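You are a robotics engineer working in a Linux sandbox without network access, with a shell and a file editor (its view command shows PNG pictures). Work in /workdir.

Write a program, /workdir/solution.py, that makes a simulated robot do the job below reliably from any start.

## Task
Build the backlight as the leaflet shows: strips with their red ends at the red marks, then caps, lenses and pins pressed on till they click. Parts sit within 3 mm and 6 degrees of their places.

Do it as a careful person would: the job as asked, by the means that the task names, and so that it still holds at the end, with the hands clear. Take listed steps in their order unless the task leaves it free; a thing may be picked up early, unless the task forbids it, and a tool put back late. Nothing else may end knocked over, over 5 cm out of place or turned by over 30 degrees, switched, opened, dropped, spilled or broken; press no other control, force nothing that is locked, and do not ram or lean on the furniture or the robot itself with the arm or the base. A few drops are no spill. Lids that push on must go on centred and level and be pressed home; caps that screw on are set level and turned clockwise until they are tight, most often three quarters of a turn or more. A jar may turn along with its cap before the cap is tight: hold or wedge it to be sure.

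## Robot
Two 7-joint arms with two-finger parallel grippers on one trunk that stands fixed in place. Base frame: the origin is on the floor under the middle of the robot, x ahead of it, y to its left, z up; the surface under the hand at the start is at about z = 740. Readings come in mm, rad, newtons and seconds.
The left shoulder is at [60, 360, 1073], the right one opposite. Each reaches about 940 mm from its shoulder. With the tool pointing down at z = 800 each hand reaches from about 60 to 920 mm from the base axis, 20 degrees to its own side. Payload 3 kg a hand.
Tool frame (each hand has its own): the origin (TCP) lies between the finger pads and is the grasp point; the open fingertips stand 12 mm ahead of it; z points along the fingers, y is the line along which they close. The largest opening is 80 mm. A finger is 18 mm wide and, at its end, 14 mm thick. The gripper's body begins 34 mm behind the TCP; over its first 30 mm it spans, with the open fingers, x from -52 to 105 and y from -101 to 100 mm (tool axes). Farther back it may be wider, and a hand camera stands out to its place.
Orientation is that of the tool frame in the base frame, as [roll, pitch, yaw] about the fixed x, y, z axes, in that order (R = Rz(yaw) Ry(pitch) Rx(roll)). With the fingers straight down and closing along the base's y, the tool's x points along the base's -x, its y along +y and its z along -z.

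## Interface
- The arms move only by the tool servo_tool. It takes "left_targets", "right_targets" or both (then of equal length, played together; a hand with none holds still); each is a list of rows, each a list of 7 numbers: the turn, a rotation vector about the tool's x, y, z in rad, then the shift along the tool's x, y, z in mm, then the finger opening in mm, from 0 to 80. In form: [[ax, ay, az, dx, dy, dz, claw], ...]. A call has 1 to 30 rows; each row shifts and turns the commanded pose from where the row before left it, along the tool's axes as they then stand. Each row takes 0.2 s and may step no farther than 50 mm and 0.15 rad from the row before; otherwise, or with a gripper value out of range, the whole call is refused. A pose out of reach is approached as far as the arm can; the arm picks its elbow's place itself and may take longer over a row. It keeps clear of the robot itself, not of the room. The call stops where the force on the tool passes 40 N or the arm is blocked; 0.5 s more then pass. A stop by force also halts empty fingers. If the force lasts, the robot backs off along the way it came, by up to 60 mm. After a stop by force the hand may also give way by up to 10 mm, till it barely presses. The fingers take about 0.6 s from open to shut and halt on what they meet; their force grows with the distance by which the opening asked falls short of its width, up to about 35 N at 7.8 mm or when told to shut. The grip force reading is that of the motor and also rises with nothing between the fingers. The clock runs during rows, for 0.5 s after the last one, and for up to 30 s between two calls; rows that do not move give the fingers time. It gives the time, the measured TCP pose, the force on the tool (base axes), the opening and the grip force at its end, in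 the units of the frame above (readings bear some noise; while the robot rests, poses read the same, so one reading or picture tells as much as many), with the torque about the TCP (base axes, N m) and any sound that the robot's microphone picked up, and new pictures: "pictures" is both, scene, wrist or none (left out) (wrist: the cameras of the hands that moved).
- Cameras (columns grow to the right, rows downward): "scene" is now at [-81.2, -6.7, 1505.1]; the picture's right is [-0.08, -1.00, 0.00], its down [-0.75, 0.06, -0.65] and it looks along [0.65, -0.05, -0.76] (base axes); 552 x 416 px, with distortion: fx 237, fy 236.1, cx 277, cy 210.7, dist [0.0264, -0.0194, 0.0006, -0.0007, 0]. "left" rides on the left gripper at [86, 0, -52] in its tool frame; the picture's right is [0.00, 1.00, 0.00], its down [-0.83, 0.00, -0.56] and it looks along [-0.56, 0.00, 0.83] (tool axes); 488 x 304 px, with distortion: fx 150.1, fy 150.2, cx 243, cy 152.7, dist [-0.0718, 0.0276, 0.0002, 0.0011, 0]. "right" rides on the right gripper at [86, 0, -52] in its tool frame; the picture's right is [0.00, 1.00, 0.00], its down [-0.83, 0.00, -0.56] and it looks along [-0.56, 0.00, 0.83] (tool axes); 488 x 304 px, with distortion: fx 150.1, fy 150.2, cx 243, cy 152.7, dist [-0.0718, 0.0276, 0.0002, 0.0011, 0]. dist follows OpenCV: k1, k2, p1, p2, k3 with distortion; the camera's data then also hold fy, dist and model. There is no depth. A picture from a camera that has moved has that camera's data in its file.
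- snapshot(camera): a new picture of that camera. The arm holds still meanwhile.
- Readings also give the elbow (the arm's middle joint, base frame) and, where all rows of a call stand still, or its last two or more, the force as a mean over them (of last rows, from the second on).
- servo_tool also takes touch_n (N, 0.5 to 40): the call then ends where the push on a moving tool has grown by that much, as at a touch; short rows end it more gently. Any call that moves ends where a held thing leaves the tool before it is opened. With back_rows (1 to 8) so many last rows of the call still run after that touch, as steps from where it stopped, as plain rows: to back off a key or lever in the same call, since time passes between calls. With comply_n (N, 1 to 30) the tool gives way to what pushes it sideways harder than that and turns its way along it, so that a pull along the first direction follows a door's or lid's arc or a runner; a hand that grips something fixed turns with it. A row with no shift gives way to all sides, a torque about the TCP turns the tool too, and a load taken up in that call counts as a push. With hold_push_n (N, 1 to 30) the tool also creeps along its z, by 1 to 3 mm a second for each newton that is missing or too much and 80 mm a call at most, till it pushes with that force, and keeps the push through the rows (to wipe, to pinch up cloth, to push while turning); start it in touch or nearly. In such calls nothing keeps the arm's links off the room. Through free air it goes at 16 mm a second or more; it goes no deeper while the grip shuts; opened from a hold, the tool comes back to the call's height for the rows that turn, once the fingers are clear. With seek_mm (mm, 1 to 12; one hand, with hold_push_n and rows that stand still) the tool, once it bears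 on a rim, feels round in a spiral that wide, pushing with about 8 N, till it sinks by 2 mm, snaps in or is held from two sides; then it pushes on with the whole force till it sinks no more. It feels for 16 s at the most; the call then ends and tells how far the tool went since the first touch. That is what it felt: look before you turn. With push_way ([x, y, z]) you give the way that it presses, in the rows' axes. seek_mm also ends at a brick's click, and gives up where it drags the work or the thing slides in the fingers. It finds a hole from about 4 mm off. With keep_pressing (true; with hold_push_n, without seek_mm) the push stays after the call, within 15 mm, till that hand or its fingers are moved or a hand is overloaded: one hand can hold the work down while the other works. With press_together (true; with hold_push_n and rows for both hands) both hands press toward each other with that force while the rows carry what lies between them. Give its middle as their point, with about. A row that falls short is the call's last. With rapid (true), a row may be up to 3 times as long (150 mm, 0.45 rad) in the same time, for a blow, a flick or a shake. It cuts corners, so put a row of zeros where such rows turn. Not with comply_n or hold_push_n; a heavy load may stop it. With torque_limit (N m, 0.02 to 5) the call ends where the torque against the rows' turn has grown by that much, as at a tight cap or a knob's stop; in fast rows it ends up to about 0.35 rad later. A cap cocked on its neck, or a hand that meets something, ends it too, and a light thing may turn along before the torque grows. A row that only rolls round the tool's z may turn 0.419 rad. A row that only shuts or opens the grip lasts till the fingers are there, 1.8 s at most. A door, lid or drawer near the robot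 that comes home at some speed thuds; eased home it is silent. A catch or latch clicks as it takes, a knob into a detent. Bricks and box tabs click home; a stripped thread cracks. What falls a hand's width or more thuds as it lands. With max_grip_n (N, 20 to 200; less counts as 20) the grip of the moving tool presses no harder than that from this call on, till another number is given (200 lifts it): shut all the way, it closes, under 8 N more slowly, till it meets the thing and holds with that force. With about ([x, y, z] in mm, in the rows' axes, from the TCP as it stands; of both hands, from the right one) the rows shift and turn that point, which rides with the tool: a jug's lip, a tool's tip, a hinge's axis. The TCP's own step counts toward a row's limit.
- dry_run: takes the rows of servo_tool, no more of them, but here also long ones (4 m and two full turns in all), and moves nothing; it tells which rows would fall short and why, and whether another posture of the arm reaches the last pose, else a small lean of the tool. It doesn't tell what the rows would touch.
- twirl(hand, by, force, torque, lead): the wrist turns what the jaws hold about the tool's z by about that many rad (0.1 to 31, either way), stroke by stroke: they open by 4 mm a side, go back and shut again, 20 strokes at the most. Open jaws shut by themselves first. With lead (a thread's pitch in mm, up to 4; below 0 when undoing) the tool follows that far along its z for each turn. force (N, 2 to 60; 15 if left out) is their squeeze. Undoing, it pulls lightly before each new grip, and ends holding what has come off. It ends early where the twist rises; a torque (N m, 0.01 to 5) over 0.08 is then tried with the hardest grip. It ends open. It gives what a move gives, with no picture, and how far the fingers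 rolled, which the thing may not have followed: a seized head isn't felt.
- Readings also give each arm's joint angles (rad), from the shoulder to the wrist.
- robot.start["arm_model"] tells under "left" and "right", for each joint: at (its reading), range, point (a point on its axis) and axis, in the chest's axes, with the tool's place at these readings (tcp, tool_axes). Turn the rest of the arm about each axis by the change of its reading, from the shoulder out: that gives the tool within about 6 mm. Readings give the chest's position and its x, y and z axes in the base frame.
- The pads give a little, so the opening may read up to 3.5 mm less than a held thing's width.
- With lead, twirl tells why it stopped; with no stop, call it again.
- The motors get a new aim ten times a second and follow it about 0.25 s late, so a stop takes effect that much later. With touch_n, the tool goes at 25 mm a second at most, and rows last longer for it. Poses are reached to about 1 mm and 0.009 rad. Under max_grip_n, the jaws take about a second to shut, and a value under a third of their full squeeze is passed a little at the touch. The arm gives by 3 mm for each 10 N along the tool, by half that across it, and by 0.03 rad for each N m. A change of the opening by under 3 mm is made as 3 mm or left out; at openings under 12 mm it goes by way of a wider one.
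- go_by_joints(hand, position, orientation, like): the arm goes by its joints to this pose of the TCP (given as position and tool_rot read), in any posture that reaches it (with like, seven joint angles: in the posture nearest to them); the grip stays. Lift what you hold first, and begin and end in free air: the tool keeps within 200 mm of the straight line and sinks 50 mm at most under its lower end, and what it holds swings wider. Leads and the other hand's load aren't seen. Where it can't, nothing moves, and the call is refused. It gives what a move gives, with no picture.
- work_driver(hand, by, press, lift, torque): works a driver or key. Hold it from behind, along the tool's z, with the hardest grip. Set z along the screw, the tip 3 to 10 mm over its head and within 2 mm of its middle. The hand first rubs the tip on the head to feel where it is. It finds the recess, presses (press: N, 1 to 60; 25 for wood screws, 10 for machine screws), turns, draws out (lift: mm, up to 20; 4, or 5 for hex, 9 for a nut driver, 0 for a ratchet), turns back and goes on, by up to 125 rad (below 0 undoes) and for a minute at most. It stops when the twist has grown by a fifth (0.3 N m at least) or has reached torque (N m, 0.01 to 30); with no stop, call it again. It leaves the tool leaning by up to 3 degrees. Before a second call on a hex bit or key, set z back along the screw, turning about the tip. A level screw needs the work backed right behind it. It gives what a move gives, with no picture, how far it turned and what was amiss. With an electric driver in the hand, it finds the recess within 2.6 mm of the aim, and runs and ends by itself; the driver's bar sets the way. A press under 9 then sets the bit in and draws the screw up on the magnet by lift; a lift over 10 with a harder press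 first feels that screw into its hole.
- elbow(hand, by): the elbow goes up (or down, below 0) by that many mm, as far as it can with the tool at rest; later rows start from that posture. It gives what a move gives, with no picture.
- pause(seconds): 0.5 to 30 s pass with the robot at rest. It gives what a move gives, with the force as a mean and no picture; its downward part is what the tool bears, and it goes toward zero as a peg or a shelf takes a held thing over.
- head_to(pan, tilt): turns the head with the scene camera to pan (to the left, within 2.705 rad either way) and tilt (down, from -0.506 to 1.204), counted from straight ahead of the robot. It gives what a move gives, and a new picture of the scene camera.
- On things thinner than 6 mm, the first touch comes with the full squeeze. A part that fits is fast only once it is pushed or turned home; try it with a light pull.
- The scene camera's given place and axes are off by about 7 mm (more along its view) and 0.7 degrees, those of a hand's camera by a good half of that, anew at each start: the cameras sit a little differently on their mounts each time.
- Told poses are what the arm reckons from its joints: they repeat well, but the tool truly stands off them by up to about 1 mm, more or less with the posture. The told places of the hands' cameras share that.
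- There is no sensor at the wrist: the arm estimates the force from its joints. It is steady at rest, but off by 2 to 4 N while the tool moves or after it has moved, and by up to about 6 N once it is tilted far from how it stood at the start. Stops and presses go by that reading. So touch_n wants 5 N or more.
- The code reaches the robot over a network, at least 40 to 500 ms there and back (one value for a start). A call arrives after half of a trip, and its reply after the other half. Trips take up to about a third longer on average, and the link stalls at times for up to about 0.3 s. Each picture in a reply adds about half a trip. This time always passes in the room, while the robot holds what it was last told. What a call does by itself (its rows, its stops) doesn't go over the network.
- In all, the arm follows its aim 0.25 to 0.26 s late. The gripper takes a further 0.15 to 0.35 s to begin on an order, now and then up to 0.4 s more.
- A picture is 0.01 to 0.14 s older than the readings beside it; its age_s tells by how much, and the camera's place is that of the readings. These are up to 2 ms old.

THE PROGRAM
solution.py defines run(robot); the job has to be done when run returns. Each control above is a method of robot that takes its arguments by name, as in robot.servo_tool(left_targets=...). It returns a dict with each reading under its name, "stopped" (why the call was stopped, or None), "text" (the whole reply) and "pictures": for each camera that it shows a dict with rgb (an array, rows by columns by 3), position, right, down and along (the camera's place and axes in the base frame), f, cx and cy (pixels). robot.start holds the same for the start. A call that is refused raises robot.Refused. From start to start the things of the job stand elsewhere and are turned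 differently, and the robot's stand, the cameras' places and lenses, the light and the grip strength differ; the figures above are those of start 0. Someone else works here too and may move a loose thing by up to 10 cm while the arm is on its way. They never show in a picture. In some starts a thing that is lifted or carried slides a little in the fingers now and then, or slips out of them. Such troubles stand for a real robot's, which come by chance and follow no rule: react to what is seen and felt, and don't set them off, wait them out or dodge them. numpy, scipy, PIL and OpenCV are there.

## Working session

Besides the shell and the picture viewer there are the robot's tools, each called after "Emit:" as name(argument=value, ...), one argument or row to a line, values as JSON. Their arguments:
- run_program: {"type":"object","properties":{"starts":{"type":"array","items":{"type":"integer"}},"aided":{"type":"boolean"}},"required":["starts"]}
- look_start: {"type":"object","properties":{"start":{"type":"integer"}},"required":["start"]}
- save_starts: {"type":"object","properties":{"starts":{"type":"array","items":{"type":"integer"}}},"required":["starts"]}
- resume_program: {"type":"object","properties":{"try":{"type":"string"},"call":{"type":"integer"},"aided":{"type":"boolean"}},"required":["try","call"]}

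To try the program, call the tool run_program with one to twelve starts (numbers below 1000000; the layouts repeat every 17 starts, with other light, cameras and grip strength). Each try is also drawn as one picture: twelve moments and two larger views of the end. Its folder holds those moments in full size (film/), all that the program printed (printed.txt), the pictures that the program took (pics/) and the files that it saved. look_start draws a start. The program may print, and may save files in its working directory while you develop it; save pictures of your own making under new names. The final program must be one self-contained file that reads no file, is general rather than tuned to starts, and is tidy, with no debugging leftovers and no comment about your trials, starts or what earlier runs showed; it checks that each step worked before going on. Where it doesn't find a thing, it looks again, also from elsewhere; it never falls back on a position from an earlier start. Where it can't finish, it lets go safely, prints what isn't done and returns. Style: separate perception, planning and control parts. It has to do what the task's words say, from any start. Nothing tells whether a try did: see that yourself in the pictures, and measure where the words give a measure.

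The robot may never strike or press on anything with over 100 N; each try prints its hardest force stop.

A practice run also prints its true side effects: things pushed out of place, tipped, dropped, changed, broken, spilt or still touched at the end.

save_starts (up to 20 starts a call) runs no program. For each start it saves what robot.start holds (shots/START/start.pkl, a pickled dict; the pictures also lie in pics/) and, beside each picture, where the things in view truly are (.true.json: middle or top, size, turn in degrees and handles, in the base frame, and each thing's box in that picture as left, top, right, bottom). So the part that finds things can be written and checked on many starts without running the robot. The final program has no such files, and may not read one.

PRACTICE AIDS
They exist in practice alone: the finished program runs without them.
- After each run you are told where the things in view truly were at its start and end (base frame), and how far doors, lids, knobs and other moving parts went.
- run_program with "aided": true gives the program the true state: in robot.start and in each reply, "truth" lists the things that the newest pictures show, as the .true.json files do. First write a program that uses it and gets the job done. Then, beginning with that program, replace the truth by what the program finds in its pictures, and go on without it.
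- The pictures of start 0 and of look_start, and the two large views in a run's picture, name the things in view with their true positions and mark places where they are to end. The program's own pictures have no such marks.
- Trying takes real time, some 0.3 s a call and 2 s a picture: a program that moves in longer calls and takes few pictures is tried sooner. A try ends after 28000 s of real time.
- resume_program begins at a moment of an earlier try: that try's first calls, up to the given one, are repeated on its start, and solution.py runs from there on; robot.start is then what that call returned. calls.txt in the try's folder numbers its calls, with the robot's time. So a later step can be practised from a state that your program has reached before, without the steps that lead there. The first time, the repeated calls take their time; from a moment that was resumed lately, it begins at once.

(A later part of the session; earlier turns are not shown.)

View /workdir/v/a.png

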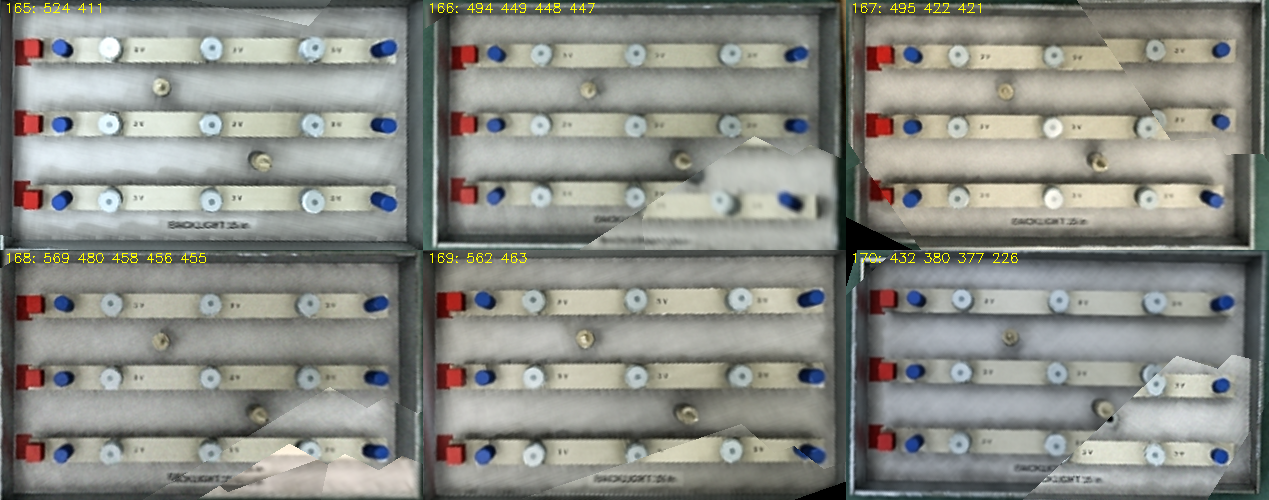

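```bash
cd /workdir; cat src/a_geometry.py
```

```text
"""Builds the backlight: three strips, six caps, nine lenses and two pins.

The file has five parts: geometry and the parts' drawings, perception,
planning, control, and the job itself.  Lengths are in mm, angles in rad.
"""
import contextlib
import copy
import functools
import itertools
from dataclasses import dataclass, field, replace

import cv2
import numpy as np
from numpy.lib.stride_tricks import sliding_window_view
from scipy.ndimage import gaussian_filter1d
from scipy.spatial.transform import Rotation

# =============================================================================
# Geometry
# =============================================================================

UP = np.array([0.0, 0.0, 1.0])
DEG = np.pi / 180


def vec(*values):
    return np.array(values, float)


def unit(vector):
    return vector / (np.linalg.norm(vector, axis=-1, keepdims=True) + 1e-12)


def wrap(angle):
    return (angle + np.pi) % (2 * np.pi) - np.pi


def heading(yaw):
    return vec(np.cos(yaw), np.sin(yaw), 0)


def bearing(vector):
    return float(np.arctan2(vector[1], vector[0]))


def apart(a, b):
    """Distance between two points as seen from above."""
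    return float(np.hypot(a[0] - b[0], a[1] - b[1]))


def rotation(*vector):
    return cv2.Rodrigues(vec(*vector))[0]


class Frame:
    """A rigid placement; calling it maps local points to the outer frame."""

    def __init__(self, origin=(0, 0, 0), axes=np.eye(3)):
        self.origin = np.array(origin, float)
        self.axes = np.array(axes, float)

    @classmethod
    def level(cls, origin, yaw):
        return cls(origin, rotation(0, 0, yaw))

    @classmethod
    def nudge(cls, values):
        """Three shifts followed by a rotation vector."""
        return cls(values[:3], rotation(*values[3:6]))

    def __call__(self, points):
        return np.asarray(points, float) @ self.axes.T + self.origin

    def __matmul__(self, other):
        return Frame(self(other.origin), self.axes @ other.axes)

    def inverse(self):
        return Frame(-self.axes.T @ self.origin, self.axes.T)

    @property
    def yaw(self):
        return bearing(self.axes[:, 0])

    @property
    def axis(self):
        return self.axes[:, 2]


@dataclass(frozen=True)
class Pose:
    """A tool pose with a level closing line.

    yaw is the way the hand camera faces and is not wrapped, so that it also
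    tells how far the wrist is wound.  With lean above 0 the fingers point
    ahead and the camera sinks.
    """
    position: np.ndarray
    yaw: float
    lean: float = 0.0

    @property
    def frame(self):
        axes = rotation(0, 0, self.yaw) @ rotation(0, np.pi - self.lean, 0)
        return Frame(self.position, axes)

    @classmethod
    def placing(cls, tool_point, target, yaw, lean=0.0):
        """The pose that brings a point of the tool to the target."""
        return cls(target - cls(np.zeros(3), yaw, lean).frame(tool_point), yaw, lean)

    @classmethod
    def near(cls, frame, yaw):
        """The pose nearest to a tool frame, wound about as far as yaw."""
        yaw += wrap(bearing(frame.axes[:, 1]) - np.pi / 2 - yaw)
        return cls(frame.origin, yaw, np.arctan2(frame.axis @ heading(yaw), -frame.axis[2]))

    def moved(self, shift):
        return replace(self, position=self.position + shift)

    def raised(self, height):
        return self.moved(height * UP)

    def steps_to(self, goal, longest, widest):
        """Even steps along the straight way to the goal."""
        shift, turn, tip = goal.position - self.position, goal.yaw - self.yaw, goal.lean - self.lean
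        count = int(np.ceil(max(np.linalg.norm(shift) / longest, np.hypot(turn, tip) / widest, 1)))
        return [Pose(self.position + share * shift, self.yaw + share * turn, self.lean + share * tip)
                for share in np.arange(1, count + 1) / count]


def ring(radius, height, count=32):
    angles = np.arange(count) * 2 * np.pi / count
    return np.stack([radius * np.cos(angles), radius * np.sin(angles), np.full(count, float(height))], -1)


def grid(xs, ys, z=0.0):
    """Points in rows of equal y."""
    return np.stack([*np.meshgrid(xs, ys), np.full((len(ys), len(xs)), float(z))], -1)


def block(xs, ys, top, bottom=0.0):
    """The corners of a box."""
    return np.array(list(itertools.product(xs, ys, (bottom, top))), float)


def slab(half, top, bottom=0.0):
    return block((-half[0], half[0]), (-half[1], half[1]), top, bottom)


def post(radius, top, bottom, x, y):
    return np.vstack([ring(radius, top, 12), ring(radius, bottom, 12)]) + (x, y, 0)


# =============================================================================
# Drawings of the things
# =============================================================================

NOMINAL_TABLE = 740.0

# The chassis: origin under its middle, x away from the red marks.
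CHASSIS_HALF = (171.8, 103.7)
WALL_HEIGHT = 19.3
WALL_THICKNESS = 3.0
FLOOR_HEIGHT = 3.5
RIB_ROWS = (-60.0, 0.0, 60.0)
RIB_HALF_WIDTH = 6.5
RIB_HEIGHT = 10.3
STUD_HEIGHT = 21.0
MARK_SPAN = (-165.2, -152.0)
MARK_HALF_WIDTH = 10.75
MARK_HEIGHT = 5.5
SOCKETS = ((-40.0, 30.0), (40.0, -30.0))
SOCKET_RADIUS = 7.75
SOCKET_BORE = 2.7
SOCKET_HEIGHT = 11.0
LAID_STRIP_HEIGHT = 13.0

# A strip: origin in the middle of its upper face, x away from the red end.
STRIP_HALF = (150.0, 10.0)
STRIP_THICKNESS = 2.0
STRIP_HOLES = (-118.0, 135.0)
HOLE_RADIUS = 2.3
DIODES = (-80.0, 0.0, 80.0)
DIODE_RADIUS = 2.5
DIODE_HEIGHT = 3.0
PLUG_SPAN = (-148.0, -136.0)
PLUG_HALF_WIDTH = 7.0
PLUG_HEIGHT = 6.7
PLUG = vec(sum(PLUG_SPAN) / 2, 0, PLUG_HEIGHT)

# What the parts are supplied on: origin under the middle, x along the longer side.
TRAY_HEIGHT = 12.0
HOLDER_HALF = (90.0, 62.5)
HOLDER_HOLES = ((-69.0, -25.0, TRAY_HEIGHT), (-69.0, 25.0, TRAY_HEIGHT))
HOLDER_BORE = 3.0
BOARD_HALF = (65.0, 35.0)
RACK_HALF = (100.0, 67.5)
RACK_PLATE = 5.0
RACK_HEIGHT = 18.0
RACK_BAR = (84.0, 96.0)

# The leaflet: origin in the middle of its lower edge, x toward its back.
LEAFLET_HALF_WIDTH = 210.0
LEAFLET_HEIGHT = 265.0
LEAFLET_RAKE = 110.0
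LEAFLET_DEPTH = 195.0

# Each thing as convex pieces.
CHASSIS_DETAILS = (
    [post(HOLE_RADIUS, STUD_HEIGHT, RIB_HEIGHT, x, y) for x in STRIP_HOLES for y in RIB_ROWS]
    + [post(SOCKET_RADIUS, SOCKET_HEIGHT, FLOOR_HEIGHT, x, y) for x, y in SOCKETS]
    + [block(MARK_SPAN, (y - MARK_HALF_WIDTH, y + MARK_HALF_WIDTH), MARK_HEIGHT, FLOOR_HEIGHT) for y in RIB_ROWS])
CHASSIS_PIECES = (
    [slab(CHASSIS_HALF, FLOOR_HEIGHT)]
    + [block((x * CHASSIS_HALF[0], x * (CHASSIS_HALF[0] - WALL_THICKNESS)), (-CHASSIS_HALF[1], CHASSIS_HALF[1]),
             WALL_HEIGHT + 1) for x in (-1, 1)]
    + [block((-CHASSIS_HALF[0], CHASSIS_HALF[0]), (y * CHASSIS_HALF[1], y * (CHASSIS_HALF[1] - WALL_THICKNESS)),
             WALL_HEIGHT + 1) for y in (-1, 1)]
    + [slab((STRIP_HALF[0], RIB_HALF_WIDTH), LAID_STRIP_HEIGHT - STRIP_THICKNESS) + (0, y, 0) for y in RIB_ROWS]
    + CHASSIS_DETAILS)
PLUG_PIECE = block(PLUG_SPAN, (-PLUG_HALF_WIDTH, PLUG_HALF_WIDTH), PLUG_HEIGHT)
DIODE_PIECE = post(DIODE_RADIUS + 1, DIODE_HEIGHT, 0, 0, 0)
STRIP_PIECES = ([PLUG_PIECE] + [DIODE_PIECE + (x, 0, 0) for x in DIODES]
                + [block((x, x + 30), (-STRIP_HALF[1], STRIP_HALF[1]), 0, -STRIP_THICKNESS)
                   for x in np.arange(-STRIP_HALF[0], STRIP_HALF[0], 30)])
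PIECES = {
    "chassis": CHASSIS_PIECES,
    "holder": [slab(HOLDER_HALF, TRAY_HEIGHT)],
    "board": [slab(BOARD_HALF, TRAY_HEIGHT)],
    "rack": [slab(RACK_HALF, RACK_PLATE)] + [block(x * vec(*RACK_BAR), (-RACK_HALF[1], RACK_HALF[1]), RACK_HEIGHT)
                                             for x in (-1, 1)],
    "leaflet": [block((share * LEAFLET_RAKE - 4, LEAFLET_DEPTH), (-LEAFLET_HALF_WIDTH - 4, LEAFLET_HALF_WIDTH + 4),
                      (share + 0.05) * LEAFLET_HEIGHT) for share in np.arange(0, 1, 0.05)],
}


@dataclass(frozen=True)
class Kind:
    """A small part, round about its z, with the origin in the middle of its drum.

    profile runs from the middle of the underside round to the middle of the
    top; each corner has its radius, its height and how light the face before it is.
    """
    name: str
    radius: float
    half_height: float
    profile: tuple
    colour: tuple
    brightness: tuple
    side_light: float

    @property
    def pieces(self):
        corners = [ring(radius, height, 12) for radius, height, _ in self.profile]
        return [np.vstack(pair) for pair in zip(corners, corners[1:])]

    @property
    def drum(self):
        """The part's widest stretch, short of its rounded edges."""
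        return np.vstack([ring(self.radius, side * (self.half_height - 1)) for side in (-1, 1)])

    def hoops(self):
        """Points round the part at each corner of its profile and at short steps in between."""
        corners = np.array(self.profile)[:, :2]
        return np.vstack([ring(*step, 72) for a, b in zip(corners, corners[1:])
                          for step in np.linspace(a, b, 2 + int(abs(b - a)[1] / 3))])


CAP = Kind("cap", 6.0, 5.5,
           ((0, 2.5, 0), (2.6, 2.5, 0.1), (2.6, -5.5, 0.25), (6, -5.5, 1), (6, 4.7, 1), (5.3, 5.5, 1), (0, 5.5, 1)),
           (0.24, 0.45, 1.0), (80, 230), 0.42)
LENS = Kind("lens", 9.0, 4.1,
            ((0, -1, 0), (4.3, -1, 0.62), (4.3, -4.1, 0.9), (8.9, -4.1, 1), (8.9, 2.5, 1), (7.7, 4.1, 1),
             (2.3, 4.1, 1), (0, 4.1, 0.64)),
            (0.92, 0.975, 1.0), (130, 270), 0.34)
PIN = Kind("pin", 6.5, 4.0,
           ((0, -10.5, 0), (1.5, -10.5, 1), (2.5, -9.3, 1), (2.5, -4, 0.85), (6.5, -4, 1), (6.5, 4, 1), (3.5, 4, 1),
            (1, 16.7, 1), (0, 16.7, 1)),
           (1.0, 0.99, 0.88), (130, 270), 0.5)
DIODE_IN_LENS = vec(0, 0, DIODE_HEIGHT - LENS.half_height)
PEG_TIP = vec(0, 0, -10.5)
SPIKE_TIP = vec(0, 0, 16.7)


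@dataclass(eq=False)
class Part:
    """A part whose axis has fallen from upright by tilt, toward yaw; quality is how well its picture was explained."""
    kind: Kind
    centre: np.ndarray
    yaw: float = 0.0
    tilt: float = 0.0
    quality: float = 1.0

    @classmethod
    def at(cls, kind, frame):
        return cls(kind, frame.origin, bearing(frame.axis), float(np.arccos(np.clip(frame.axis[2], -1, 1))))

    @property
    def frame(self):
        return Frame(self.centre, rotation(0, 0, self.yaw) @ rotation(0, self.tilt, 0))

    @property
    def upright(self):
        return self.tilt < 12 * DEG

    @property
    def inverted(self):
        return self.tilt > 168 * DEG

    @property
    def clearance(self):
        """How far the centre lies above the lowest edge of the drum."""
        return self.kind.radius * np.sin(self.tilt) + self.kind.half_height * abs(np.cos(self.tilt))


# The gripper, in the tool frame.
CAMERA = vec(86, 0, -52)
CAMERA_TILT = 34 * DEG
CAMERA_PROFILE = ((32, -62), (68, -62), (88, -49), (105, -63), (105, -90))
FINGER_TIP = 12.0
FINGER_HALF_WIDTH = 9.0
FINGER_THICKNESS = 14.0


def finger_boxes(opening):
    """Lower and upper corners of the boxes that hold both fingers."""
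    gap = opening / 2
    one = [((-FINGER_HALF_WIDTH, gap, -7), (FINGER_HALF_WIDTH, gap + FINGER_THICKNESS, FINGER_TIP)),
           ((-10, gap + 3, -16), (10, gap + 20, -4)),
           ((-11, gap + 5, -40), (11, gap + 27, -14))]
    other = [((a[0], -b[1], a[2]), (b[0], -a[1], b[2])) for a, b in one]
    return np.array(one + other, float)


PALM_BOX = np.array([(-32, -102, -100), (32, 102, -35)], float)
```

```bash
cd /workdir; cat src/b1_view.py
```

```text
# =============================================================================
# Perception: pictures and outline fitting
# =============================================================================

# Colour mixes in which the inside of an outline is brighter than its outside.
BRIGHT = vec(1, 1, 1) / 3
DARK = -BRIGHT
PALE = vec(1, 0, 0)
RED = vec(1, -0.5, -0.5)
BLUE = vec(-0.5, -0.5, 1)
YELLOW = vec(0.5, 0.5, -1)
NOT_GREEN = vec(2, -1.8, 0)
# Stands for an outline whose inside may differ from its outside in any way.
ANY = np.zeros(3)

TABLE_COLOUR = vec(70, 105, 97)


def colour_test(reds, blues, greens=(0, 999)):
    """A test for colours whose red and blue, as shares of green, and whose green lie in those ranges."""
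    def test(rgb):
        red, green, blue = np.moveaxis(rgb + 2, -1, 0)
        return ((reds[0] * green < red) & (red < reds[1] * green) & (blues[0] * green < blue)
                & (blue < blues[1] * green) & (greens[0] < green) & (green < greens[1]))
    return test


is_table = colour_test((0.5, 0.79), (0.8, 1.06), (35, 170))
is_neutral = colour_test((0.82, 1.12), (0.8, 1.15), (62, 999))
is_pale = colour_test((0.82, 1.12), (0.78, 1.15), (125, 999))
is_beige = colour_test((0.95, 1.15), (0.72, 0.94), (50, 999))
is_black = colour_test((0.8, 1.3), (0.9, 1.4), (0, 66))
is_wood = colour_test((1.08, 1.7), (0.35, 0.86))
is_blue = colour_test((0, 1.0), (1.35, 99), (20, 999))
is_red = colour_test((1.9, 99), (0.6, 2.0), (15, 999))


@dataclass
class Optics:
    """What has been learnt about one camera: its mount error and colour cast."""
    mount: Frame = field(default_factory=Frame)
    gain: np.ndarray = field(default_factory=lambda: np.ones(3))
    calibrated: bool = False

    @property
    def doubt(self):
        """How far off the gripper may seem to be."""
        return 1.0 if self.calibrated else 5.0


class View:
    """One picture of a hand camera, with the tool's pose and the points of its load at that moment."""

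    def __init__(self, picture, optics, tool, opening, load=()):
        self.rgb = np.asarray(picture["rgb"], np.float32)
        self.optics, self.tool = optics, tool
        self.gripper_boxes = [*finger_boxes(opening), PALM_BOX]
        self.load_boxes = [(load.min(0), load.max(0))] if len(load) else []
        left, _, right = np.linalg.svd(
            np.array([picture["right"], picture["down"], picture["along"]], float).T)
        self.told = Frame(picture["position"], left @ right)
        self.focal = vec(picture["f"], picture.get("fy", picture["f"]))
        self.centre = vec(picture["cx"], picture["cy"])
        self.distortion = np.asarray(picture.get("dist", np.zeros(5)), float)
        self.backdrop = None

    @property
    def camera(self):
        return self.told @ self.optics.mount

    @property
    def of_load(self):
        """The same view for looking at the load instead of past it."""
        view = copy.copy(self)
        view.load_boxes = []
        return view

    def project(self, points):
        local = self.camera.inverse()(points)
        depth = np.maximum(local[..., 2], 1.0)
        x, y = local[..., 0] / depth, local[..., 1] / depth
        k1, k2, p1, p2, k3 = self.distortion
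        r2 = x * x + y * y
        bulge = 1 + r2 * (k1 + r2 * (k2 + r2 * k3))
        bent = np.stack([x * bulge + 2 * p1 * x * y + p2 * (r2 + 2 * x * x),
                         y * bulge + p1 * (r2 + 2 * y * y) + 2 * p2 * x * y], -1)
        return np.clip(bent * self.focal + self.centre, -1e4, 1e4)

    def sees(self, points, border=3):
        """Which points lie in the picture and are not behind the gripper or its load."""
        pixels = self.project(points)
        size = vec(*self.rgb.shape[1::-1])
        seen = ((pixels > border) & (pixels < size - 1 - border)).all(-1)
        to_tool = self.tool.inverse()
        eye = to_tool(self.camera.origin)
        step = 1 / (to_tool(np.asarray(points, float)[seen]) - eye + 1e-9)
        free = np.ones(len(step), bool)
        for low, high in self.gripper_boxes + self.load_boxes:
            a = (low - self.optics.doubt - eye) * step
            b = (high + self.optics.doubt - eye) * step
            enter, leave = np.minimum(a, b).max(-1), np.maximum(a, b).min(-1)
            free &= (enter > leave) | (enter > 1) | (leave < 0)
        seen[seen] = free
        return seen

    def shows(self, part):
        return self.sees(part.centre + ring(12, 0, 6)).all() and unit(self.camera.origin - part.centre)[2] > 0.5

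    def overlooks(self, part, ground):
        """Whether the line of sight to a part is steep enough and passes over all that stands before it."""
        ray = unit(self.camera.origin - part.centre)
        return ray[2] > 0.3 and ground.clears(part.centre + np.arange(8, 60, 2)[:, None] * ray, 0, 1.5)

    @property
    def rays(self):
        """The direction of every pixel."""
        height, width, _ = self.rgb.shape
        flat = (grid(range(width), range(height))[..., :2] - self.centre) / self.focal
        flat = cv2.undistortPoints(flat.reshape(-1, 1, 2), np.eye(3), self.distortion).reshape(height, width, 2)
        return unit(np.dstack([flat, np.ones((height, width))]) @ self.camera.axes.T)

    def at_height(self, rays, height):
        eye = self.camera.origin
        return eye + rays * (height - eye[2]) / np.minimum(rays[..., 2:], -0.01)

    def blobs(self, test, rays, allowed=True):
        """The mean ray and the number of pixels of each region that passes a colour test."""
        mask = test(self.rgb * self.optics.gain) & allowed & (rays[..., 2] < -0.45)
        count, labels = cv2.connectedComponents(mask.astype(np.uint8))
        sums = np.stack([np.bincount(labels[mask], rays[mask][:, k], count) for k in range(3)], -1)
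        return list(zip(unit(sums), np.bincount(labels[mask], minlength=count)))[1:]

    def colours_at(self, pixels):
        pixels = pixels.astype(np.float32)
        return self.optics.gain.astype(np.float32) * cv2.remap(
            self.rgb, pixels[..., 0], pixels[..., 1], cv2.INTER_LINEAR,
            borderMode=cv2.BORDER_REPLICATE)

    def colours(self, points):
        """The colours of those points that can be seen."""
        points = np.asarray(points, float).reshape(-1, 3)
        points = points[self.sees(points)]
        return self.colours_at(self.project(points)[None])[0] if len(points) else np.zeros((0, 3))

    def find_edges(self, points, outline, axes, reach):
        """Searches across an outline for the steepest fall in its colour mix.

        Returns which points are visible, at which an edge was found, the
        outward normals in the picture and the edge's offsets along them.
        """
        pixels = self.project(points)
        along = unit(self.project(points + 0.1 * outline.tangents @ axes.T) - pixels)
        normals = np.stack([-along[:, 1], along[:, 0]], -1)
        steps = np.arange(-reach - 2, reach + 2.01, 0.25)
        colours = self.colours_at(pixels[:, None] + steps[:, None] * normals[:, None])
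        falls = -4 * gaussian_filter1d(colours, 2.2, axis=1, order=1)
        fall = np.where(outline.mixes.any(1)[:, None], np.einsum("nsc,nc->ns", falls, outline.mixes),
                        np.hypot(falls @ BRIGHT * 0.7, falls @ YELLOW * 1.5))
        inner = fall[:, 8:-8]
        peaks = (inner >= fall[:, 7:-9]) & (inner >= fall[:, 9:-7])
        favour = 1 - 0.4 * (steps[8:-8] / reach) ** 2
        best = np.where(peaks, inner * favour, -1).argmax(1)
        index = np.arange(len(points))
        before, peak, after = (fall[index, best + k] for k in (7, 8, 9))
        offsets = steps[best + 8] + 0.125 * (before - after) / np.minimum(before - 2 * peak + after, -1e-6)
        visible = self.sees(points)
        return visible, visible & peaks[index, best] & (peak > 4.0), normals, offsets


@dataclass
class Outline:
    """Points on a thing's edges, running anticlockwise round the brighter side."""
    points: np.ndarray
    tangents: np.ndarray
    mixes: np.ndarray

    @classmethod
    def of(cls, points, tangents, mix):
        return cls(points, unit(tangents), np.tile(mix, (len(points), 1)))

    @classmethod
    def join(cls, outlines):
        return cls(*(np.concatenate(column) for column in zip(*(vars(o).values() for o in outlines))))

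    @classmethod
    def line(cls, start, end, mix, spacing=3.0, trim=0.0):
        start, end = vec(*start), vec(*end)
        length = np.linalg.norm(end - start)
        shares = np.linspace(trim, length - trim, max(2, round((length - 2 * trim) / spacing) + 1)) / length
        return cls.of(start + shares[:, None] * (end - start), np.tile(end - start, (len(shares), 1)), mix)

    @classmethod
    def rectangle(cls, xs, ys, z, mix, spacing=3.0, trim=2.0):
        corners = [(xs[0], ys[0], z), (xs[1], ys[0], z), (xs[1], ys[1], z), (xs[0], ys[1], z)]
        return cls.join([cls.line(a, b, mix, spacing, trim)
                         for a, b in zip(corners, corners[1:] + corners[:1])])

    @classmethod
    def circle(cls, centre, radius, mix, count=16):
        spokes = ring(1.0, 0.0, count)
        return cls.of(vec(*centre) + radius * spokes, np.cross(UP, spokes), mix)

    @classmethod
    def silhouette(cls, pieces, eye, mix, spacing=1.5):
        """The outer contour of a union of convex point sets, as seen from eye."""
        ahead = unit(np.concatenate(pieces).mean(0) - eye)
        right = unit(np.cross(ahead, vec(0.36, 0.48, 0.8) if abs(ahead[2]) < 0.4 else vec(1, 0, 0)))
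        basis = np.stack([right, np.cross(right, ahead)], -1)

        def flat(points):
            return (100 * (points - eye) @ basis / ((points - eye) @ ahead)[:, None]).astype(np.float32)

        hulls = [piece[cv2.convexHull(flat(piece), returnPoints=False)[:, 0]] for piece in pieces]
        outlines = []
        for hull in hulls:
            loop = np.vstack([hull, hull[:1]])
            run = np.concatenate([[0], np.linalg.norm(np.diff(flat(loop), axis=0), axis=1).cumsum()])
            at = np.arange(0.01, run[-1], spacing)
            side = np.searchsorted(run, at) - 1
            sides = loop[side + 1] - loop[side]
            points = loop[side] + sides * ((at - run[side]) / (run[side + 1] - run[side]))[:, None]
            keep = np.ones(len(points), bool)
            for other in hulls:
                if other is not hull:
                    polygon = flat(other)
                    keep &= [cv2.pointPolygonTest(polygon, p.tolist(), True) < -0.7 for p in flat(points)]
            outlines.append(cls.of(points[keep], sides[keep], mix))
        return cls.join(outlines)

    def where(self, keep):
        return Outline(*(column[keep] for column in vars(self).values()))


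@dataclass
class Fit:
    values: np.ndarray
    support: float
    count: int


def fit_outline(views, outline_from, place, spread, reaches, start=None):
    """Moves a model until its outline lies on the edges in all the views.

    outline_from(eye) gives the outline for an eye in the model's frame, and
    place(values, view) the model's frame.  spread is how far each value is
    expected to lie from zero, reaches the search widths in pixels.  The
    result's support is the share of the visible outline that lies on an edge.
    """
    spread = np.asarray(spread, float)
    values = np.zeros(len(spread)) if start is None else np.array(start, float)
    hits = shown = 0
    for reach in reaches:
        slopes, misses, mixes, shown = [], [], [], 0
        for view in views:
            frame = place(values, view)
            outline = outline_from(frame.inverse()(view.camera.origin))
            if not len(outline.points):
                continue
            visible, found, normals, offsets = view.find_edges(frame(outline.points), outline, frame.axes, reach)
            points = outline.points[found]
            base = view.project(frame(points))
            moved = [view.project(place(values + 0.01 * step, view)(points)) for step in np.diag(spread)]
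            slopes.append(100 * np.einsum("knc,nc->nk", np.array(moved) - base, normals[found]))
            misses.append(offsets[found])
            mixes.append(outline.mixes[found])
            shown += visible.sum()
        if sum(map(len, misses)) < 6:
            return Fit(values, 0.0, 0)
        misses = np.concatenate(misses)
        # Blur makes bright things look a little larger; allow for it in each colour mix.
        groups = np.unique(np.concatenate(mixes), axis=0, return_inverse=True)[1].ravel()
        slopes = np.hstack([np.concatenate(slopes), 0.25 * np.eye(groups.max() + 1)[groups]])
        pull = np.zeros(slopes.shape[1])
        pull[:len(spread)] = values / spread
        step = np.zeros(slopes.shape[1])
        for scale in np.geomspace(reach, max(0.35, reach / 6), 5):
            weights = 1 / (1 + ((misses - slopes @ step) / scale) ** 2) / 0.5 ** 2
            weighted = slopes.T * weights
            step = np.linalg.solve(weighted @ slopes + np.eye(len(step)), weighted @ misses - pull)
        values = values + step[:len(spread)] * spread
        hits = int((abs(misses - slopes @ step) < 0.7).sum())
    return Fit(values, hits / max(shown, 1), hits)
```

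```bash
cd /workdir; cat src/b2_chassis.py
```

```text
# =============================================================================
# Perception: the large things
# =============================================================================

class Overview:
    """Several views merged into one plan of the workplace, at one height."""

    GRAIN = 4.0

    def __init__(self, views, height):
        self.points = grid(np.arange(200, 1100, self.GRAIN), np.arange(-800, 801, self.GRAIN), height)
        self.colours = [view.colours_at(view.project(self.points)) for view in views]
        self.weights = [view.sees(self.points) * unit(view.camera.origin - self.points)[..., 2] ** 4
                        for view in views]

    def votes(self, test):
        """From 1 where all views pass a colour test to -1 where none does; 0 where none sees."""
        return (sum(weight * np.where(test(colours), 1, -1) for colours, weight in zip(self.colours, self.weights))
                / (sum(self.weights) + 0.01))

    def covered_by(self, frame, half, margin=0.0):
        return (abs(frame.inverse()(self.points)[..., :2]) < vec(*half) + margin).all(-1)

    def best_match(self, votes, pattern, size, yaws):
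        """Where a pattern agrees best with the votes: the score, 2 at most, and its x, y and yaw.

        pattern(x, y) gives the regions that should and that should not have votes.
        """
        steps = np.arange(-(size // self.GRAIN), size // self.GRAIN + 1) * self.GRAIN
        best = (-np.inf,)
        for yaw in yaws:
            x, y, _ = np.moveaxis(grid(steps, steps) @ rotation(0, 0, yaw), -1, 0)
            inside, around = pattern(x, y)
            scores = cv2.filter2D(votes, -1, inside / inside.sum() - around / around.sum(),
                                  borderType=cv2.BORDER_CONSTANT)
            cell = np.unravel_index(scores.argmax(), scores.shape)
            best = max(best, (scores[cell], *self.points[cell][:2], yaw))
        return best

    def find_box(self, votes, half, table, least):
        def pattern(x, y):
            beyond = np.maximum(abs(x) - half[0], abs(y) - half[1])
            return beyond < -2, (beyond > 3) & (beyond < 14)

        score, x, y, yaw = self.best_match(votes, pattern, np.hypot(*half) + 20, np.arange(0, 180, 3) * DEG)
        return Frame.level((x, y, table), yaw) if score > least else None


def slid(frame):
    """Placement for fit_outline: a frame that slides, rises and turns about its z."""
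    return lambda values, _view=None: frame @ Frame.level(values[:3], values[3])


def nudged(frame):
    """Placement for fit_outline: a frame that moves freely."""
    return lambda values, _view=None: frame @ Frame.nudge(values)


def fit_level(views, outline_from, frame, spread, reaches):
    fit = fit_outline(views, outline_from, slid(frame), spread, reaches)
    return slid(frame)(fit.values), fit


def both_ways(frame):
    return [frame, frame @ Frame.level((0, 0, 0), np.pi)]


def balance_colours(views, table):
    """A first white balance, from the colour that fills most of the workplace."""
    points = grid(np.arange(350, 800, 10), np.arange(-600, 601, 10), table)
    colours = np.concatenate([view.colours(points) for view in views]) + 1
    greener = colours[colours[:, 0] < np.percentile(colours[:, 0] / colours[:, 1], 50) * colours[:, 1]]
    views[0].optics.gain = views[0].optics.gain * TABLE_COLOUR / np.median(greener, axis=0)


def top_edges(half, height, mix):
    """Outline of a box's top, for fit_outline."""
    outline = Outline.rectangle((-half[0], half[0]), (-half[1], half[1]), height, mix, spacing=8, trim=6)
    return lambda _eye: outline


def box_contour(half, height, mix):
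    return lambda eye: Outline.silhouette([slab(half, height)], eye, mix, spacing=3)


rim_outline = top_edges(CHASSIS_HALF, WALL_HEIGHT, NOT_GREEN)
holder_outline = box_contour(HOLDER_HALF, TRAY_HEIGHT, NOT_GREEN + DARK)


def over_the_wall(outline, eye):
    """Leaves out what the chassis' own walls hide."""
    shares = (WALL_HEIGHT - outline.points[:, 2:]) / (eye[2] - outline.points[:, 2:])
    crossing = outline.points + shares * (eye - outline.points)
    return outline.where((abs(crossing[:, :2]) < vec(*CHASSIS_HALF) - WALL_THICKNESS - 2).all(1))


def socket_outline(eye, x=0.0, y=0.0):
    body = np.vstack([ring(SOCKET_RADIUS, MARK_HEIGHT), ring(SOCKET_RADIUS, SOCKET_HEIGHT)]) + vec(x, y, 0)
    return Outline.join([Outline.silhouette([body], eye, DARK, spacing=2),
                         Outline.circle((x, y, SOCKET_HEIGHT), SOCKET_BORE, DARK, 12)])


def chassis_outline(eye, bare_rows=RIB_ROWS):
    """The red marks, the sockets and the far edges of the ribs that are still bare."""
    pieces = [socket_outline(eye, x, y) for x, y in SOCKETS]
    for y in RIB_ROWS:
        mark = Outline.rectangle(MARK_SPAN, (y - MARK_HALF_WIDTH, y + MARK_HALF_WIDTH), MARK_HEIGHT, RED)
        lid = RIB_HEIGHT if y in bare_rows else LAID_STRIP_HEIGHT + PLUG_HEIGHT
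        hidden_from = -STRIP_HALF[0] - 1 - max(0.0, eye[0] + STRIP_HALF[0]) * (lid - MARK_HEIGHT) / (eye[2] - lid)
        pieces.append(mark.where(mark.points[:, 0] < hidden_from))
    for y in bare_rows:
        for side in (-1, 1):
            edge = y + side * RIB_HALF_WIDTH
            if side * (edge - eye[1]) > 0:
                pieces.append(Outline.line((side * 110, edge, RIB_HEIGHT), (-side * 110, edge, RIB_HEIGHT),
                                           DARK, spacing=12))
    return over_the_wall(Outline.join(pieces), eye)


def find_chassis(views, table):
    """Searches the whole table for the chassis; returns its frame, or None."""
    overview = Overview(views, table + WALL_HEIGHT)
    frame = overview.find_box(overview.votes(is_neutral), CHASSIS_HALF, table, 1.0)
    if frame is None:
        return None
    frame, _ = fit_level(views, rim_outline, frame, (10, 10, 0.01, 0.05), (6, 4, 3))
    marks = grid(np.arange(MARK_SPAN[0] - 4, MARK_SPAN[1] + 9, 2), np.add.outer(RIB_ROWS, (-6, 0, 6)).ravel(),
                 MARK_HEIGHT)
    redness = [sum((view.colours(way(marks)) @ RED > 30).sum() for view in views) for way in both_ways(frame)]
    return both_ways(frame)[int(np.argmax(redness))] if max(redness) > 2 * min(redness) + 5 else None


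def darkest_spot(view, point, scope=7.0):
    """Looks for a hole of the holder near a point; returns how much darker than the top it is, and its middle."""
    steps = np.arange(-scope - 4, scope + 4.1, 0.5)
    points = point + grid(steps, steps)
    if not view.sees(point + ring(scope, 0, 8)).all():
        return 0.0, point
    light = cv2.GaussianBlur(view.colours_at(view.project(points)).mean(-1), (0, 0), 3)
    inner = np.s_[8:-8, 8:-8]
    cell = np.unravel_index(light[inner].argmin(), light[inner].shape)
    return 1 - light[inner][cell] / np.percentile(light, 30), points[inner][cell]


def find_hole(view, point):
    """The middle of the holder's hole near a point, or None."""
    darkness, spot = darkest_spot(view, point)
    if darkness < 0.25:
        return None
    rim = Outline.circle((0, 0, 0), HOLDER_BORE, DARK)
    return fit_level([view], lambda _eye: rim, Frame(spot), (1, 1, 0.01, 0.001), (2, 2))[0].origin


def find_furniture(views, table):
    """Finds the chassis, the leaflet and what the parts are supplied on; returns their frames by name."""
    found = {"chassis": find_chassis(views, table)}
    low, trays = Overview(views, table), Overview(views, table + TRAY_HEIGHT)
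    elsewhere = ~trays.covered_by(found["chassis"], CHASSIS_HALF, 4) if found["chassis"] else 1
    green, wood = trays.votes(is_table), trays.votes(is_wood)

    def lower_edge(x, y):
        along = abs(y) < LEAFLET_HALF_WIDTH
        beside = (abs(abs(y) - LEAFLET_HALF_WIDTH - 25) < 15) & (abs(x - 8) < 8)
        return along & (x > 3) & (x < 45), (along & (x < -4) & (x > -20)) | beside

    score, x, y, yaw = low.best_match(-low.votes(is_table) * elsewhere * (low.points[..., 0] > 700), lower_edge,
                                      LEAFLET_HALF_WIDTH + 50, np.arange(-44, 45, 2) * DEG)
    if score > 1.2:
        found["leaflet"] = Frame.level((x, y, table), yaw)
        elsewhere = elsewhere & ~trays.covered_by(found["leaflet"] @ Frame((200, 0, 0)), (200, LEAFLET_HALF_WIDTH), 20)
    found["holder"] = trays.find_box(np.maximum(trays.votes(is_black), -green - 1) * elsewhere, HOLDER_HALF, table, 1.0)
    found["board"] = trays.find_box(wood * elsewhere, BOARD_HALF, table, 1.3)
    if found["board"]:
        elsewhere = elsewhere & ~trays.covered_by(found["board"], BOARD_HALF, 6)
    found["rack"] = trays.find_box(np.where(elsewhere, (wood - green) / 2, -1), RACK_HALF, table, 0.7)
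    for name, outline_from in (("holder", holder_outline), ("board", top_edges(BOARD_HALF, TRAY_HEIGHT, PALE)),
                               ("rack", top_edges(RACK_HALF, RACK_PLATE, NOT_GREEN))):
        if found[name]:
            found[name], _ = fit_level(views, outline_from, found[name], (4, 4, 0.01, 0.04), (3, 2, 2))
    if found["holder"]:
        found["holder"] = max(both_ways(found["holder"]), key=lambda way: sum(
            darkest_spot(view, hole)[0] ** 2 for view in views for hole in way(HOLDER_HOLES)))
    return {name: frame for name, frame in found.items() if frame}


def calibrate(views, chassis):
    """Learns a camera's mount error and colour cast from its views of the bare chassis.

    Returns the chassis' frame as that arm sees it, or None if the views don't agree.
    """
    optics = views[0].optics

    def place(values, view):
        return (view.camera @ Frame.nudge(values[4:]).inverse() @ view.told.inverse()
                @ slid(chassis)(values))

    spread = (8, 8, 0.05, 0.03, 5, 5, 5, 0.01, 0.01, 0.01)
    rough = fit_outline(views, rim_outline, place, spread, (22, 18, 14, 10, 6, 4, 3))
    fine = fit_outline(views, chassis_outline, place, spread, (4, 3, 2, 2, 2), rough.values)
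    if rough.support < 0.7 or fine.support < 0.5:
        return None
    optics.mount, optics.calibrated = Frame.nudge(fine.values[4:]), True
    chassis = slid(chassis)(fine.values)
    floor = chassis(grid(range(-120, 121, 10), (-36, -24, 24, 36), FLOOR_HEIGHT))
    white = np.concatenate([view.colours(floor) for view in views])
    white = white[((white / optics.gain).max(1) < 250) & (white.min(1) > 120)]
    if len(white):
        optics.gain = optics.gain / np.median(white / white[:, 1:2], axis=0)
    return chassis


def strip_outline(_eye=None):
    x, y = STRIP_HALF
    return Outline.join(
        [Outline.line((-side * 130, -side * y, 0), (side * 130, -side * y, 0), ANY, 8) for side in (1, -1)]
        + [Outline.circle((x, 0, 0), HOLE_RADIUS, DARK, 8) for x in STRIP_HOLES]
        + [Outline.circle((x, 0, DIODE_HEIGHT), DIODE_RADIUS, YELLOW, 12) for x in DIODES]
        + [Outline.rectangle(PLUG_SPAN, (-PLUG_HALF_WIDTH, PLUG_HALF_WIDTH), PLUG_HEIGHT, RED, 4)])


def fit_strip(views, frame, spread=(6, 6, 6, 0.05, 0.03, 0.03)):
    """Refines a strip's frame; returns None if no strip is there."""
    fit = fit_outline(views, strip_outline, nudged(frame), spread, (5, 3, 2, 2))
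    return frame @ Frame.nudge(fit.values) if fit.support > 0.56 and fit.count > 25 else None


def find_diode(view, point):
    """The middle of the bare diode near a point, or None if it is covered."""
    steps = np.arange(-6, 6.1, 0.25)
    points = point + grid(steps, steps)
    colours = view.colours_at(view.project(points))
    yellow = colours @ YELLOW
    if (yellow / (colours @ BRIGHT + 20)).max() < 0.2:
        return None
    weights = (yellow - (np.median(yellow) + yellow.max()) / 2).clip(0)
    return np.tensordot(weights, points, 2) / weights.sum()


def find_strips(views, table):
    """Finds strips by a red plug with three yellow diodes in line."""
    yaws = np.arange(0, 360, 0.5) * DEG
    probes = np.array([[(x + dx, 0, DIODE_HEIGHT) for dx in (0, -9, 9)] for x in DIODES]) - PLUG
    fan = np.stack([probes @ rotation(0, 0, yaw).T for yaw in yaws])
    plugs = [(view, ray) for view in views for ray, pixels in view.blobs(is_red, view.rays) if pixels > 5]
    strips = []
    for view, ray in sorted(plugs, key=lambda plug: plug[1][2]):
        guesses = np.array([view.at_height(ray, table + height + PLUG_HEIGHT) for height in range(2, 24, 3)])
        if any(apart(guess, strip(PLUG)) < 12 for guess in guesses for strip in strips):
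            continue
        points = (guesses[:, None, None, None] + fan).reshape(-1, 3, 3)
        yellow = np.array([other.colours_at(other.project(points)) @ YELLOW for other in views])
        seen = np.array([other.sees(points[:, 0]) for other in views])
        contrast = (seen * (yellow[..., 0] - yellow[..., 1:].max(-1))).max(0).clip(0, 50)
        scores = contrast.reshape(len(guesses), len(yaws), len(DIODES)).sum(-1)
        index, turn = np.unravel_index(scores.argmax(), scores.shape)
        guess = Frame.level(guesses[index], yaws[turn]) @ Frame(-PLUG)
        # The two arms don't quite agree, so only one of them is asked.
        nearest = sorted((other for other in views if other.optics is view.optics),
                         key=lambda other: (other is not view, apart(other.camera.origin, guess.origin)))
        strip = scores.max() > 45 and fit_strip(nearest[:3], guess)
        if strip and all(apart(strip.origin, other.origin) > 12 for other in strips):
            strips.append(strip)
    return strips
```

```bash
cd /workdir; python3 dev/endview.py 035 172:695,-18,90 173:612,86,-87 174:641,-56,-96 175:615,-11,-93 176:574,-7,-27; cat src/b3_parts.py
```

```text
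# =============================================================================
# Perception: the small parts
# =============================================================================

@functools.lru_cache
def surface(kind):
    """Dense points on a part, with their normals and albedos."""
    points, normals, albedos = [], [], []
    for (r0, z0, _), (r1, z1, albedo) in zip(kind.profile, kind.profile[1:]):
        length = np.hypot(r1 - r0, z1 - z0)
        for share in np.arange(0.15, length, 0.3) / length:
            radius = r0 + share * (r1 - r0)
            spokes = ring(1, 0, int(radius * 21) + 4)
            points.append(radius * spokes + (z0 + share * (z1 - z0)) * UP)
            normals.append((spokes * (z1 - z0) - (r1 - r0) * UP) / length)
            albedos.append(np.full(len(spokes), albedo))
    return np.vstack(points), np.vstack(normals), np.concatenate(albedos)


@dataclass
class Sighting:
    """A part as matched in the view from eye; gain is how much of the picture it explains."""
    part: Part
    eye: np.ndarray
    gain: float

    @property
    def ray(self):
        return unit(self.part.centre - self.eye)


def running_median(image, known, half=30, stride=3):
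    """The median of the known pixels within half of each one along its row."""
    padded = np.pad(np.where(known[..., None], image, np.nan), ((0, 0), (half, half), (0, 0)), constant_values=np.nan)
    windows = np.sort(sliding_window_view(padded, 2 * half + 1, axis=1)[:, ::stride])
    middle = np.isfinite(windows).sum(-1, keepdims=True) // 2
    medians = np.nan_to_num(np.take_along_axis(windows, middle, -1)[..., 0])
    return cv2.resize(medians, image.shape[1::-1])


class Backdrop:
    """How the chassis and its surroundings would look in a view with nothing small in them.

    The view is drawn as a plan.  All that is large runs along the chassis, or
    across it at the ends, so a running median that way leaves only that.
    """

    HALF = (200, 132)

    def __init__(self, view, chassis, details):
        self.eye, self.chassis = chassis.inverse()(view.camera.origin), chassis
        plan = grid(*(np.arange(-half, half + 1) for half in self.HALF), SOCKET_HEIGHT)
        self.points = chassis(plan)
        self.plain = np.ones(plan.shape[:2], np.float32)
        for piece in details:
            cv2.fillConvexPoly(self.plain, cv2.convexHull(self.cells(chassis(piece)).round().astype(np.int32)), 0)
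        self.plain = cv2.erode(self.plain, cv2.getStructuringElement(cv2.MORPH_ELLIPSE, (5, 5)))
        known = view.sees(self.points) & (self.plain > 0)
        colours = view.colours_at(view.project(self.points))
        ends = self.at_the_ends(plan)
        across = running_median(colours.swapaxes(0, 1), (known & ends).T).swapaxes(0, 1)
        self.colours = np.where(ends[..., None], across, running_median(colours, known & ~ends))
        self.difference = (colours - self.colours) * known[..., None]

    def at_the_ends(self, plan):
        """Which lines of sight pass the strips and meet the chassis, or the table, nearer to an end than to a side."""
        ends, met = np.zeros((2, *plan.shape[:2]), bool)
        for height in np.linspace(WALL_HEIGHT, 0, 15):
            points = self.eye + (plan - self.eye) * (height - self.eye[2]) / (SOCKET_HEIGHT - self.eye[2])
            x, y = (abs(points[..., k]) - CHASSIS_HALF[k] for k in (0, 1))
            ends = np.where(met, ends, x > y)
            met |= (np.maximum(x, y) < 0) & ((np.maximum(x, y) > -WALL_THICKNESS) | (height < FLOOR_HEIGHT))
        return ends & (abs(plan[..., 0]) > STRIP_HALF[0])

    def cells(self, points):
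        """Where the lines of sight to some points cross the plan."""
        rays = self.chassis.inverse()(points) - self.eye
        crossings = self.eye + rays * (SOCKET_HEIGHT - self.eye[2]) / np.minimum(rays[..., 2:], -1)
        return (crossings[..., :2] + self.HALF).astype(np.float32)

    def holds(self, point):
        return bool((abs(self.chassis.inverse()(point)[:2]) < CHASSIS_HALF).all())

    def behind(self, points, elsewhere):
        """The backdrop's colours behind some points, or else those given, and whether it is plain there."""
        cells = self.cells(points)
        colours = cv2.remap(self.colours, cells, None, cv2.INTER_LINEAR, np.float32(elsewhere), cv2.BORDER_TRANSPARENT)
        return colours, cv2.remap(self.plain, cells, None, cv2.INTER_NEAREST, borderValue=1)

    def spots(self):
        """The points at which something of a part's size differs most from the backdrop."""
        smooth = cv2.GaussianBlur(self.difference, (0, 0), 1.2)
        oddness = np.hypot(smooth @ BRIGHT, 3 * (smooth @ BLUE)) / (self.colours @ BRIGHT + 40)
        oddness = cv2.GaussianBlur(oddness.clip(0, 0.3), (0, 0), 5)
        return self.points[(oddness == cv2.dilate(oddness, np.ones((13, 13)))) & (oddness > 0.075)]


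class Patch:
    """A small square of a view, redrawn as if the camera faced it, in which parts are matched."""

    GRAIN = 0.5
    STAMP = 42
    SHADOW_WIDTH, SHADOW_DEPTH = 3.2, 0.8
    FAINTEST = 38000

    def __init__(self, view, part, scope, backdrop=None):
        centre, self.eye = part.centre, view.camera.origin
        ahead = unit(centre - self.eye)
        right = unit(np.cross(view.camera.axes[:, 1], ahead))
        self.frame = Frame(centre, np.stack([right, np.cross(ahead, right), ahead], -1))
        self.distance = np.linalg.norm(centre - self.eye)
        self.blur = 0.8 * self.distance / view.focal[0] / self.GRAIN
        self.scope = round(scope / self.GRAIN)
        steps = np.arange(-self.scope - 2 * self.STAMP, self.scope + 2 * self.STAMP + 1) * self.GRAIN
        points = self.frame(grid(steps, steps))
        rgb = view.colours_at(view.project(points))
        inner = np.s_[self.STAMP:-self.STAMP, self.STAMP:-self.STAMP]
        background = cv2.medianBlur(rgb.clip(0, 255).astype(np.uint8), 2 * self.STAMP + 1)[inner]
        background, plain = backdrop.behind(points[inner], background) if backdrop else (background, 1)
        on_white = bool(backdrop) and backdrop.holds(centre)
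        self.bounced_light = 0.15 * on_white
        # A cap, and all that lies on white, is told by its hue, so what a shadow could do counts for less.
        shadow = unit(np.median(background, axis=(0, 1)))
        discount = 0.8 if on_white else 0.7 if part.kind is CAP else 0.0
        self.metric = np.float32(np.eye(3) - discount * np.outer(shadow, shadow))
        self.background = background @ self.metric
        self.difference = rgb[inner] @ self.metric - self.background
        self.seen = np.float32(view.sees(points[inner]) * plain)

    def paint(self, offsets, shades, blur):
        """Draws points, given from the middle of the patch, the later over the earlier."""
        local = offsets @ self.frame.axes
        cells = np.round(local[:, :2] / (1 + local[:, 2:] / self.distance) / self.GRAIN).astype(int) + self.STAMP
        layer = np.zeros((2 * self.STAMP + 1,) * 2, np.float32)
        layer[tuple(cells.clip(0, 2 * self.STAMP).T[::-1])] = shades
        return cv2.GaussianBlur(layer, (0, 0), blur)

    def draw(self, part):
        """How a part in the middle of the patch, with its shadow, would cover it, and how light it would be."""
        points, normals, albedos = surface(part.kind)
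        turn = part.frame.axes
        facing = np.flatnonzero(normals @ (turn.T @ self.frame.axis) < 0.2)
        facing = facing[np.argsort(-points[facing] @ (turn.T @ self.frame.axis))]
        lights = vec(0.1, part.kind.side_light, 1) + self.bounced_light * vec(1, 1, 0)
        # The wall of a hollow is shaded even where it faces up.
        hollow = (normals * points)[facing, :2].sum(1) < 0
        skyward = np.minimum(normals[facing] @ turn[2], ~hollow)
        shades = albedos[facing] * np.interp(skyward, (-1, 0, 1), lights)
        cover, light = (self.paint(points[facing] @ turn.T, layer, self.blur) for layer in (1, shades))
        footprint = points[normals @ turn[2] > 0.3] @ turn.T * (1, 1, 0) - part.clearance * UP
        shadow = self.paint(footprint, self.SHADOW_DEPTH, self.SHADOW_WIDTH / self.GRAIN)
        return cover + shadow * (1 - cover), light

    def match(self, part):
        """Slides a part's picture over the patch to where it explains most of what differs from the background."""
        def slide(image, stamp):
            return cv2.matchTemplate(image * self.seen, stamp, cv2.TM_CCORR)

        cover, light = self.draw(part)
        colour = np.float32(part.kind.colour) @ self.metric
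        agreement = slide(self.difference @ colour, light) + slide(self.background @ colour, light * cover)
        energy = slide(np.float32(colour @ colour), light ** 2) + 1e-3
        hiding = (2 * slide((self.difference * self.background).sum(-1), cover)
                  + slide((self.background ** 2).sum(-1), cover ** 2))
        brightness = (agreement / energy).clip(*part.kind.brightness)
        gains = 2 * brightness * agreement - brightness ** 2 * energy - hiding
        row, column = (index + 1 for index in np.unravel_index(gains[1:-1, 1:-1].argmax(), gains[1:-1, 1:-1].shape))
        shift = [index - self.scope + np.clip((a - c) / min(2 * (a - 2 * b + c), -1e-6), -1, 1)
                 for index, (a, b, c) in ((column, gains[row, column - 1:column + 2]),
                                          (row, gains[row - 1:row + 2, column]))]
        around = cv2.dilate((light > 0.1).astype(np.float32), np.ones((7, 7), np.uint8))
        window = np.s_[row:row + len(cover), column:column + len(cover)]
        total = ((self.difference[window] ** 2).sum(-1) * self.seen[window] * around).sum()
        shown = (self.seen[window] * light).sum() / light.sum()
        gain = gains[row, column] * self.GRAIN ** 2
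        quality = gains[row, column] / (total + 1) if shown > 0.6 and gain > self.FAINTEST else 0.0
        return Sighting(replace(part, centre=self.frame(vec(*shift, 0) * self.GRAIN), quality=quality), self.eye, gain)


def attitudes(kind):
    """The ways in which a part may rest on a level surface."""
    standing = [(0.0, 0.0)] if kind is PIN else [(0.0, 0.0), (0.0, np.pi)]
    return standing + [(yaw, np.pi / 2) for yaw in np.arange(0, 360, 20) * DEG]


def best_sightings(patches, guess):
    """Finds the kind and attitude that best explain all the patches; returns a sighting for each."""
    def merit(sightings):
        tilt = sightings[0].part.tilt
        likelihood = 1.0 if tilt in (0, np.pi) else 0.99 if tilt == np.pi / 2 else 0.94
        return likelihood * sum(sighting.gain for sighting in sightings)

    def best_of(parts):
        return max(([patch.match(part) for patch in patches] for part in parts), key=merit)

    def refined(best, *steps):
        for name, step in steps:
            part = best[0].part
            best = best_of(replace(part, **{name: getattr(part, name) + k * step * DEG}) for k in (0, -1, 1, -2, 2))
        return best

    kinds = [CAP] if guess.kind is CAP else [LENS, PIN]
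    best = best_of(Part(kind, guess.centre, *attitude) for kind in kinds for attitude in attitudes(kind))
    if best[0].part.tilt == np.pi / 2:
        best = refined(best, ("yaw", 6), ("tilt", 15), ("yaw", 3))
        best = refined(best, *[("tilt", 5)] * (best[0].part.tilt != np.pi / 2), ("yaw", 1.5))
    return best


def triangulate(sightings, height, doubt):
    """The point nearest to all the rays, given that it lies about that high."""
    normal, moment = np.outer(UP, UP) / doubt ** 2, UP * height / doubt ** 2
    for sighting in sightings:
        across = np.eye(3) - np.outer(sighting.ray, sighting.ray)
        weight = (250 / np.linalg.norm(sighting.part.centre - sighting.eye)) ** 2
        normal, moment = normal + weight * across, moment + weight * across @ sighting.eye
    return np.linalg.solve(normal, moment)


def strip_in_hand(view, hold):
    """Where a strip lies in the tool's frame, even if it has slid or swung between the pads, or None."""
    spread, best = (3, 1, 1.5, 0.02, 0.03, 0.01), (0.7, None)
    for shift, swing in itertools.product((0, -7, 7), vec(0, -4, 4, -9, 9, -15, 15) * DEG):
        guess = Frame((shift, 0, 0), rotation(0, swing, 0)) @ hold
        fit = fit_outline([view.of_load], strip_outline, nudged(view.tool @ guess), spread, (5, 3, 2, 2))
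        if fit.support > best[0] and fit.count > 25:
            best = (fit.support, guess @ Frame.nudge(fit.values))
        if best[0] > 0.82:
            break
    return best[1]
```

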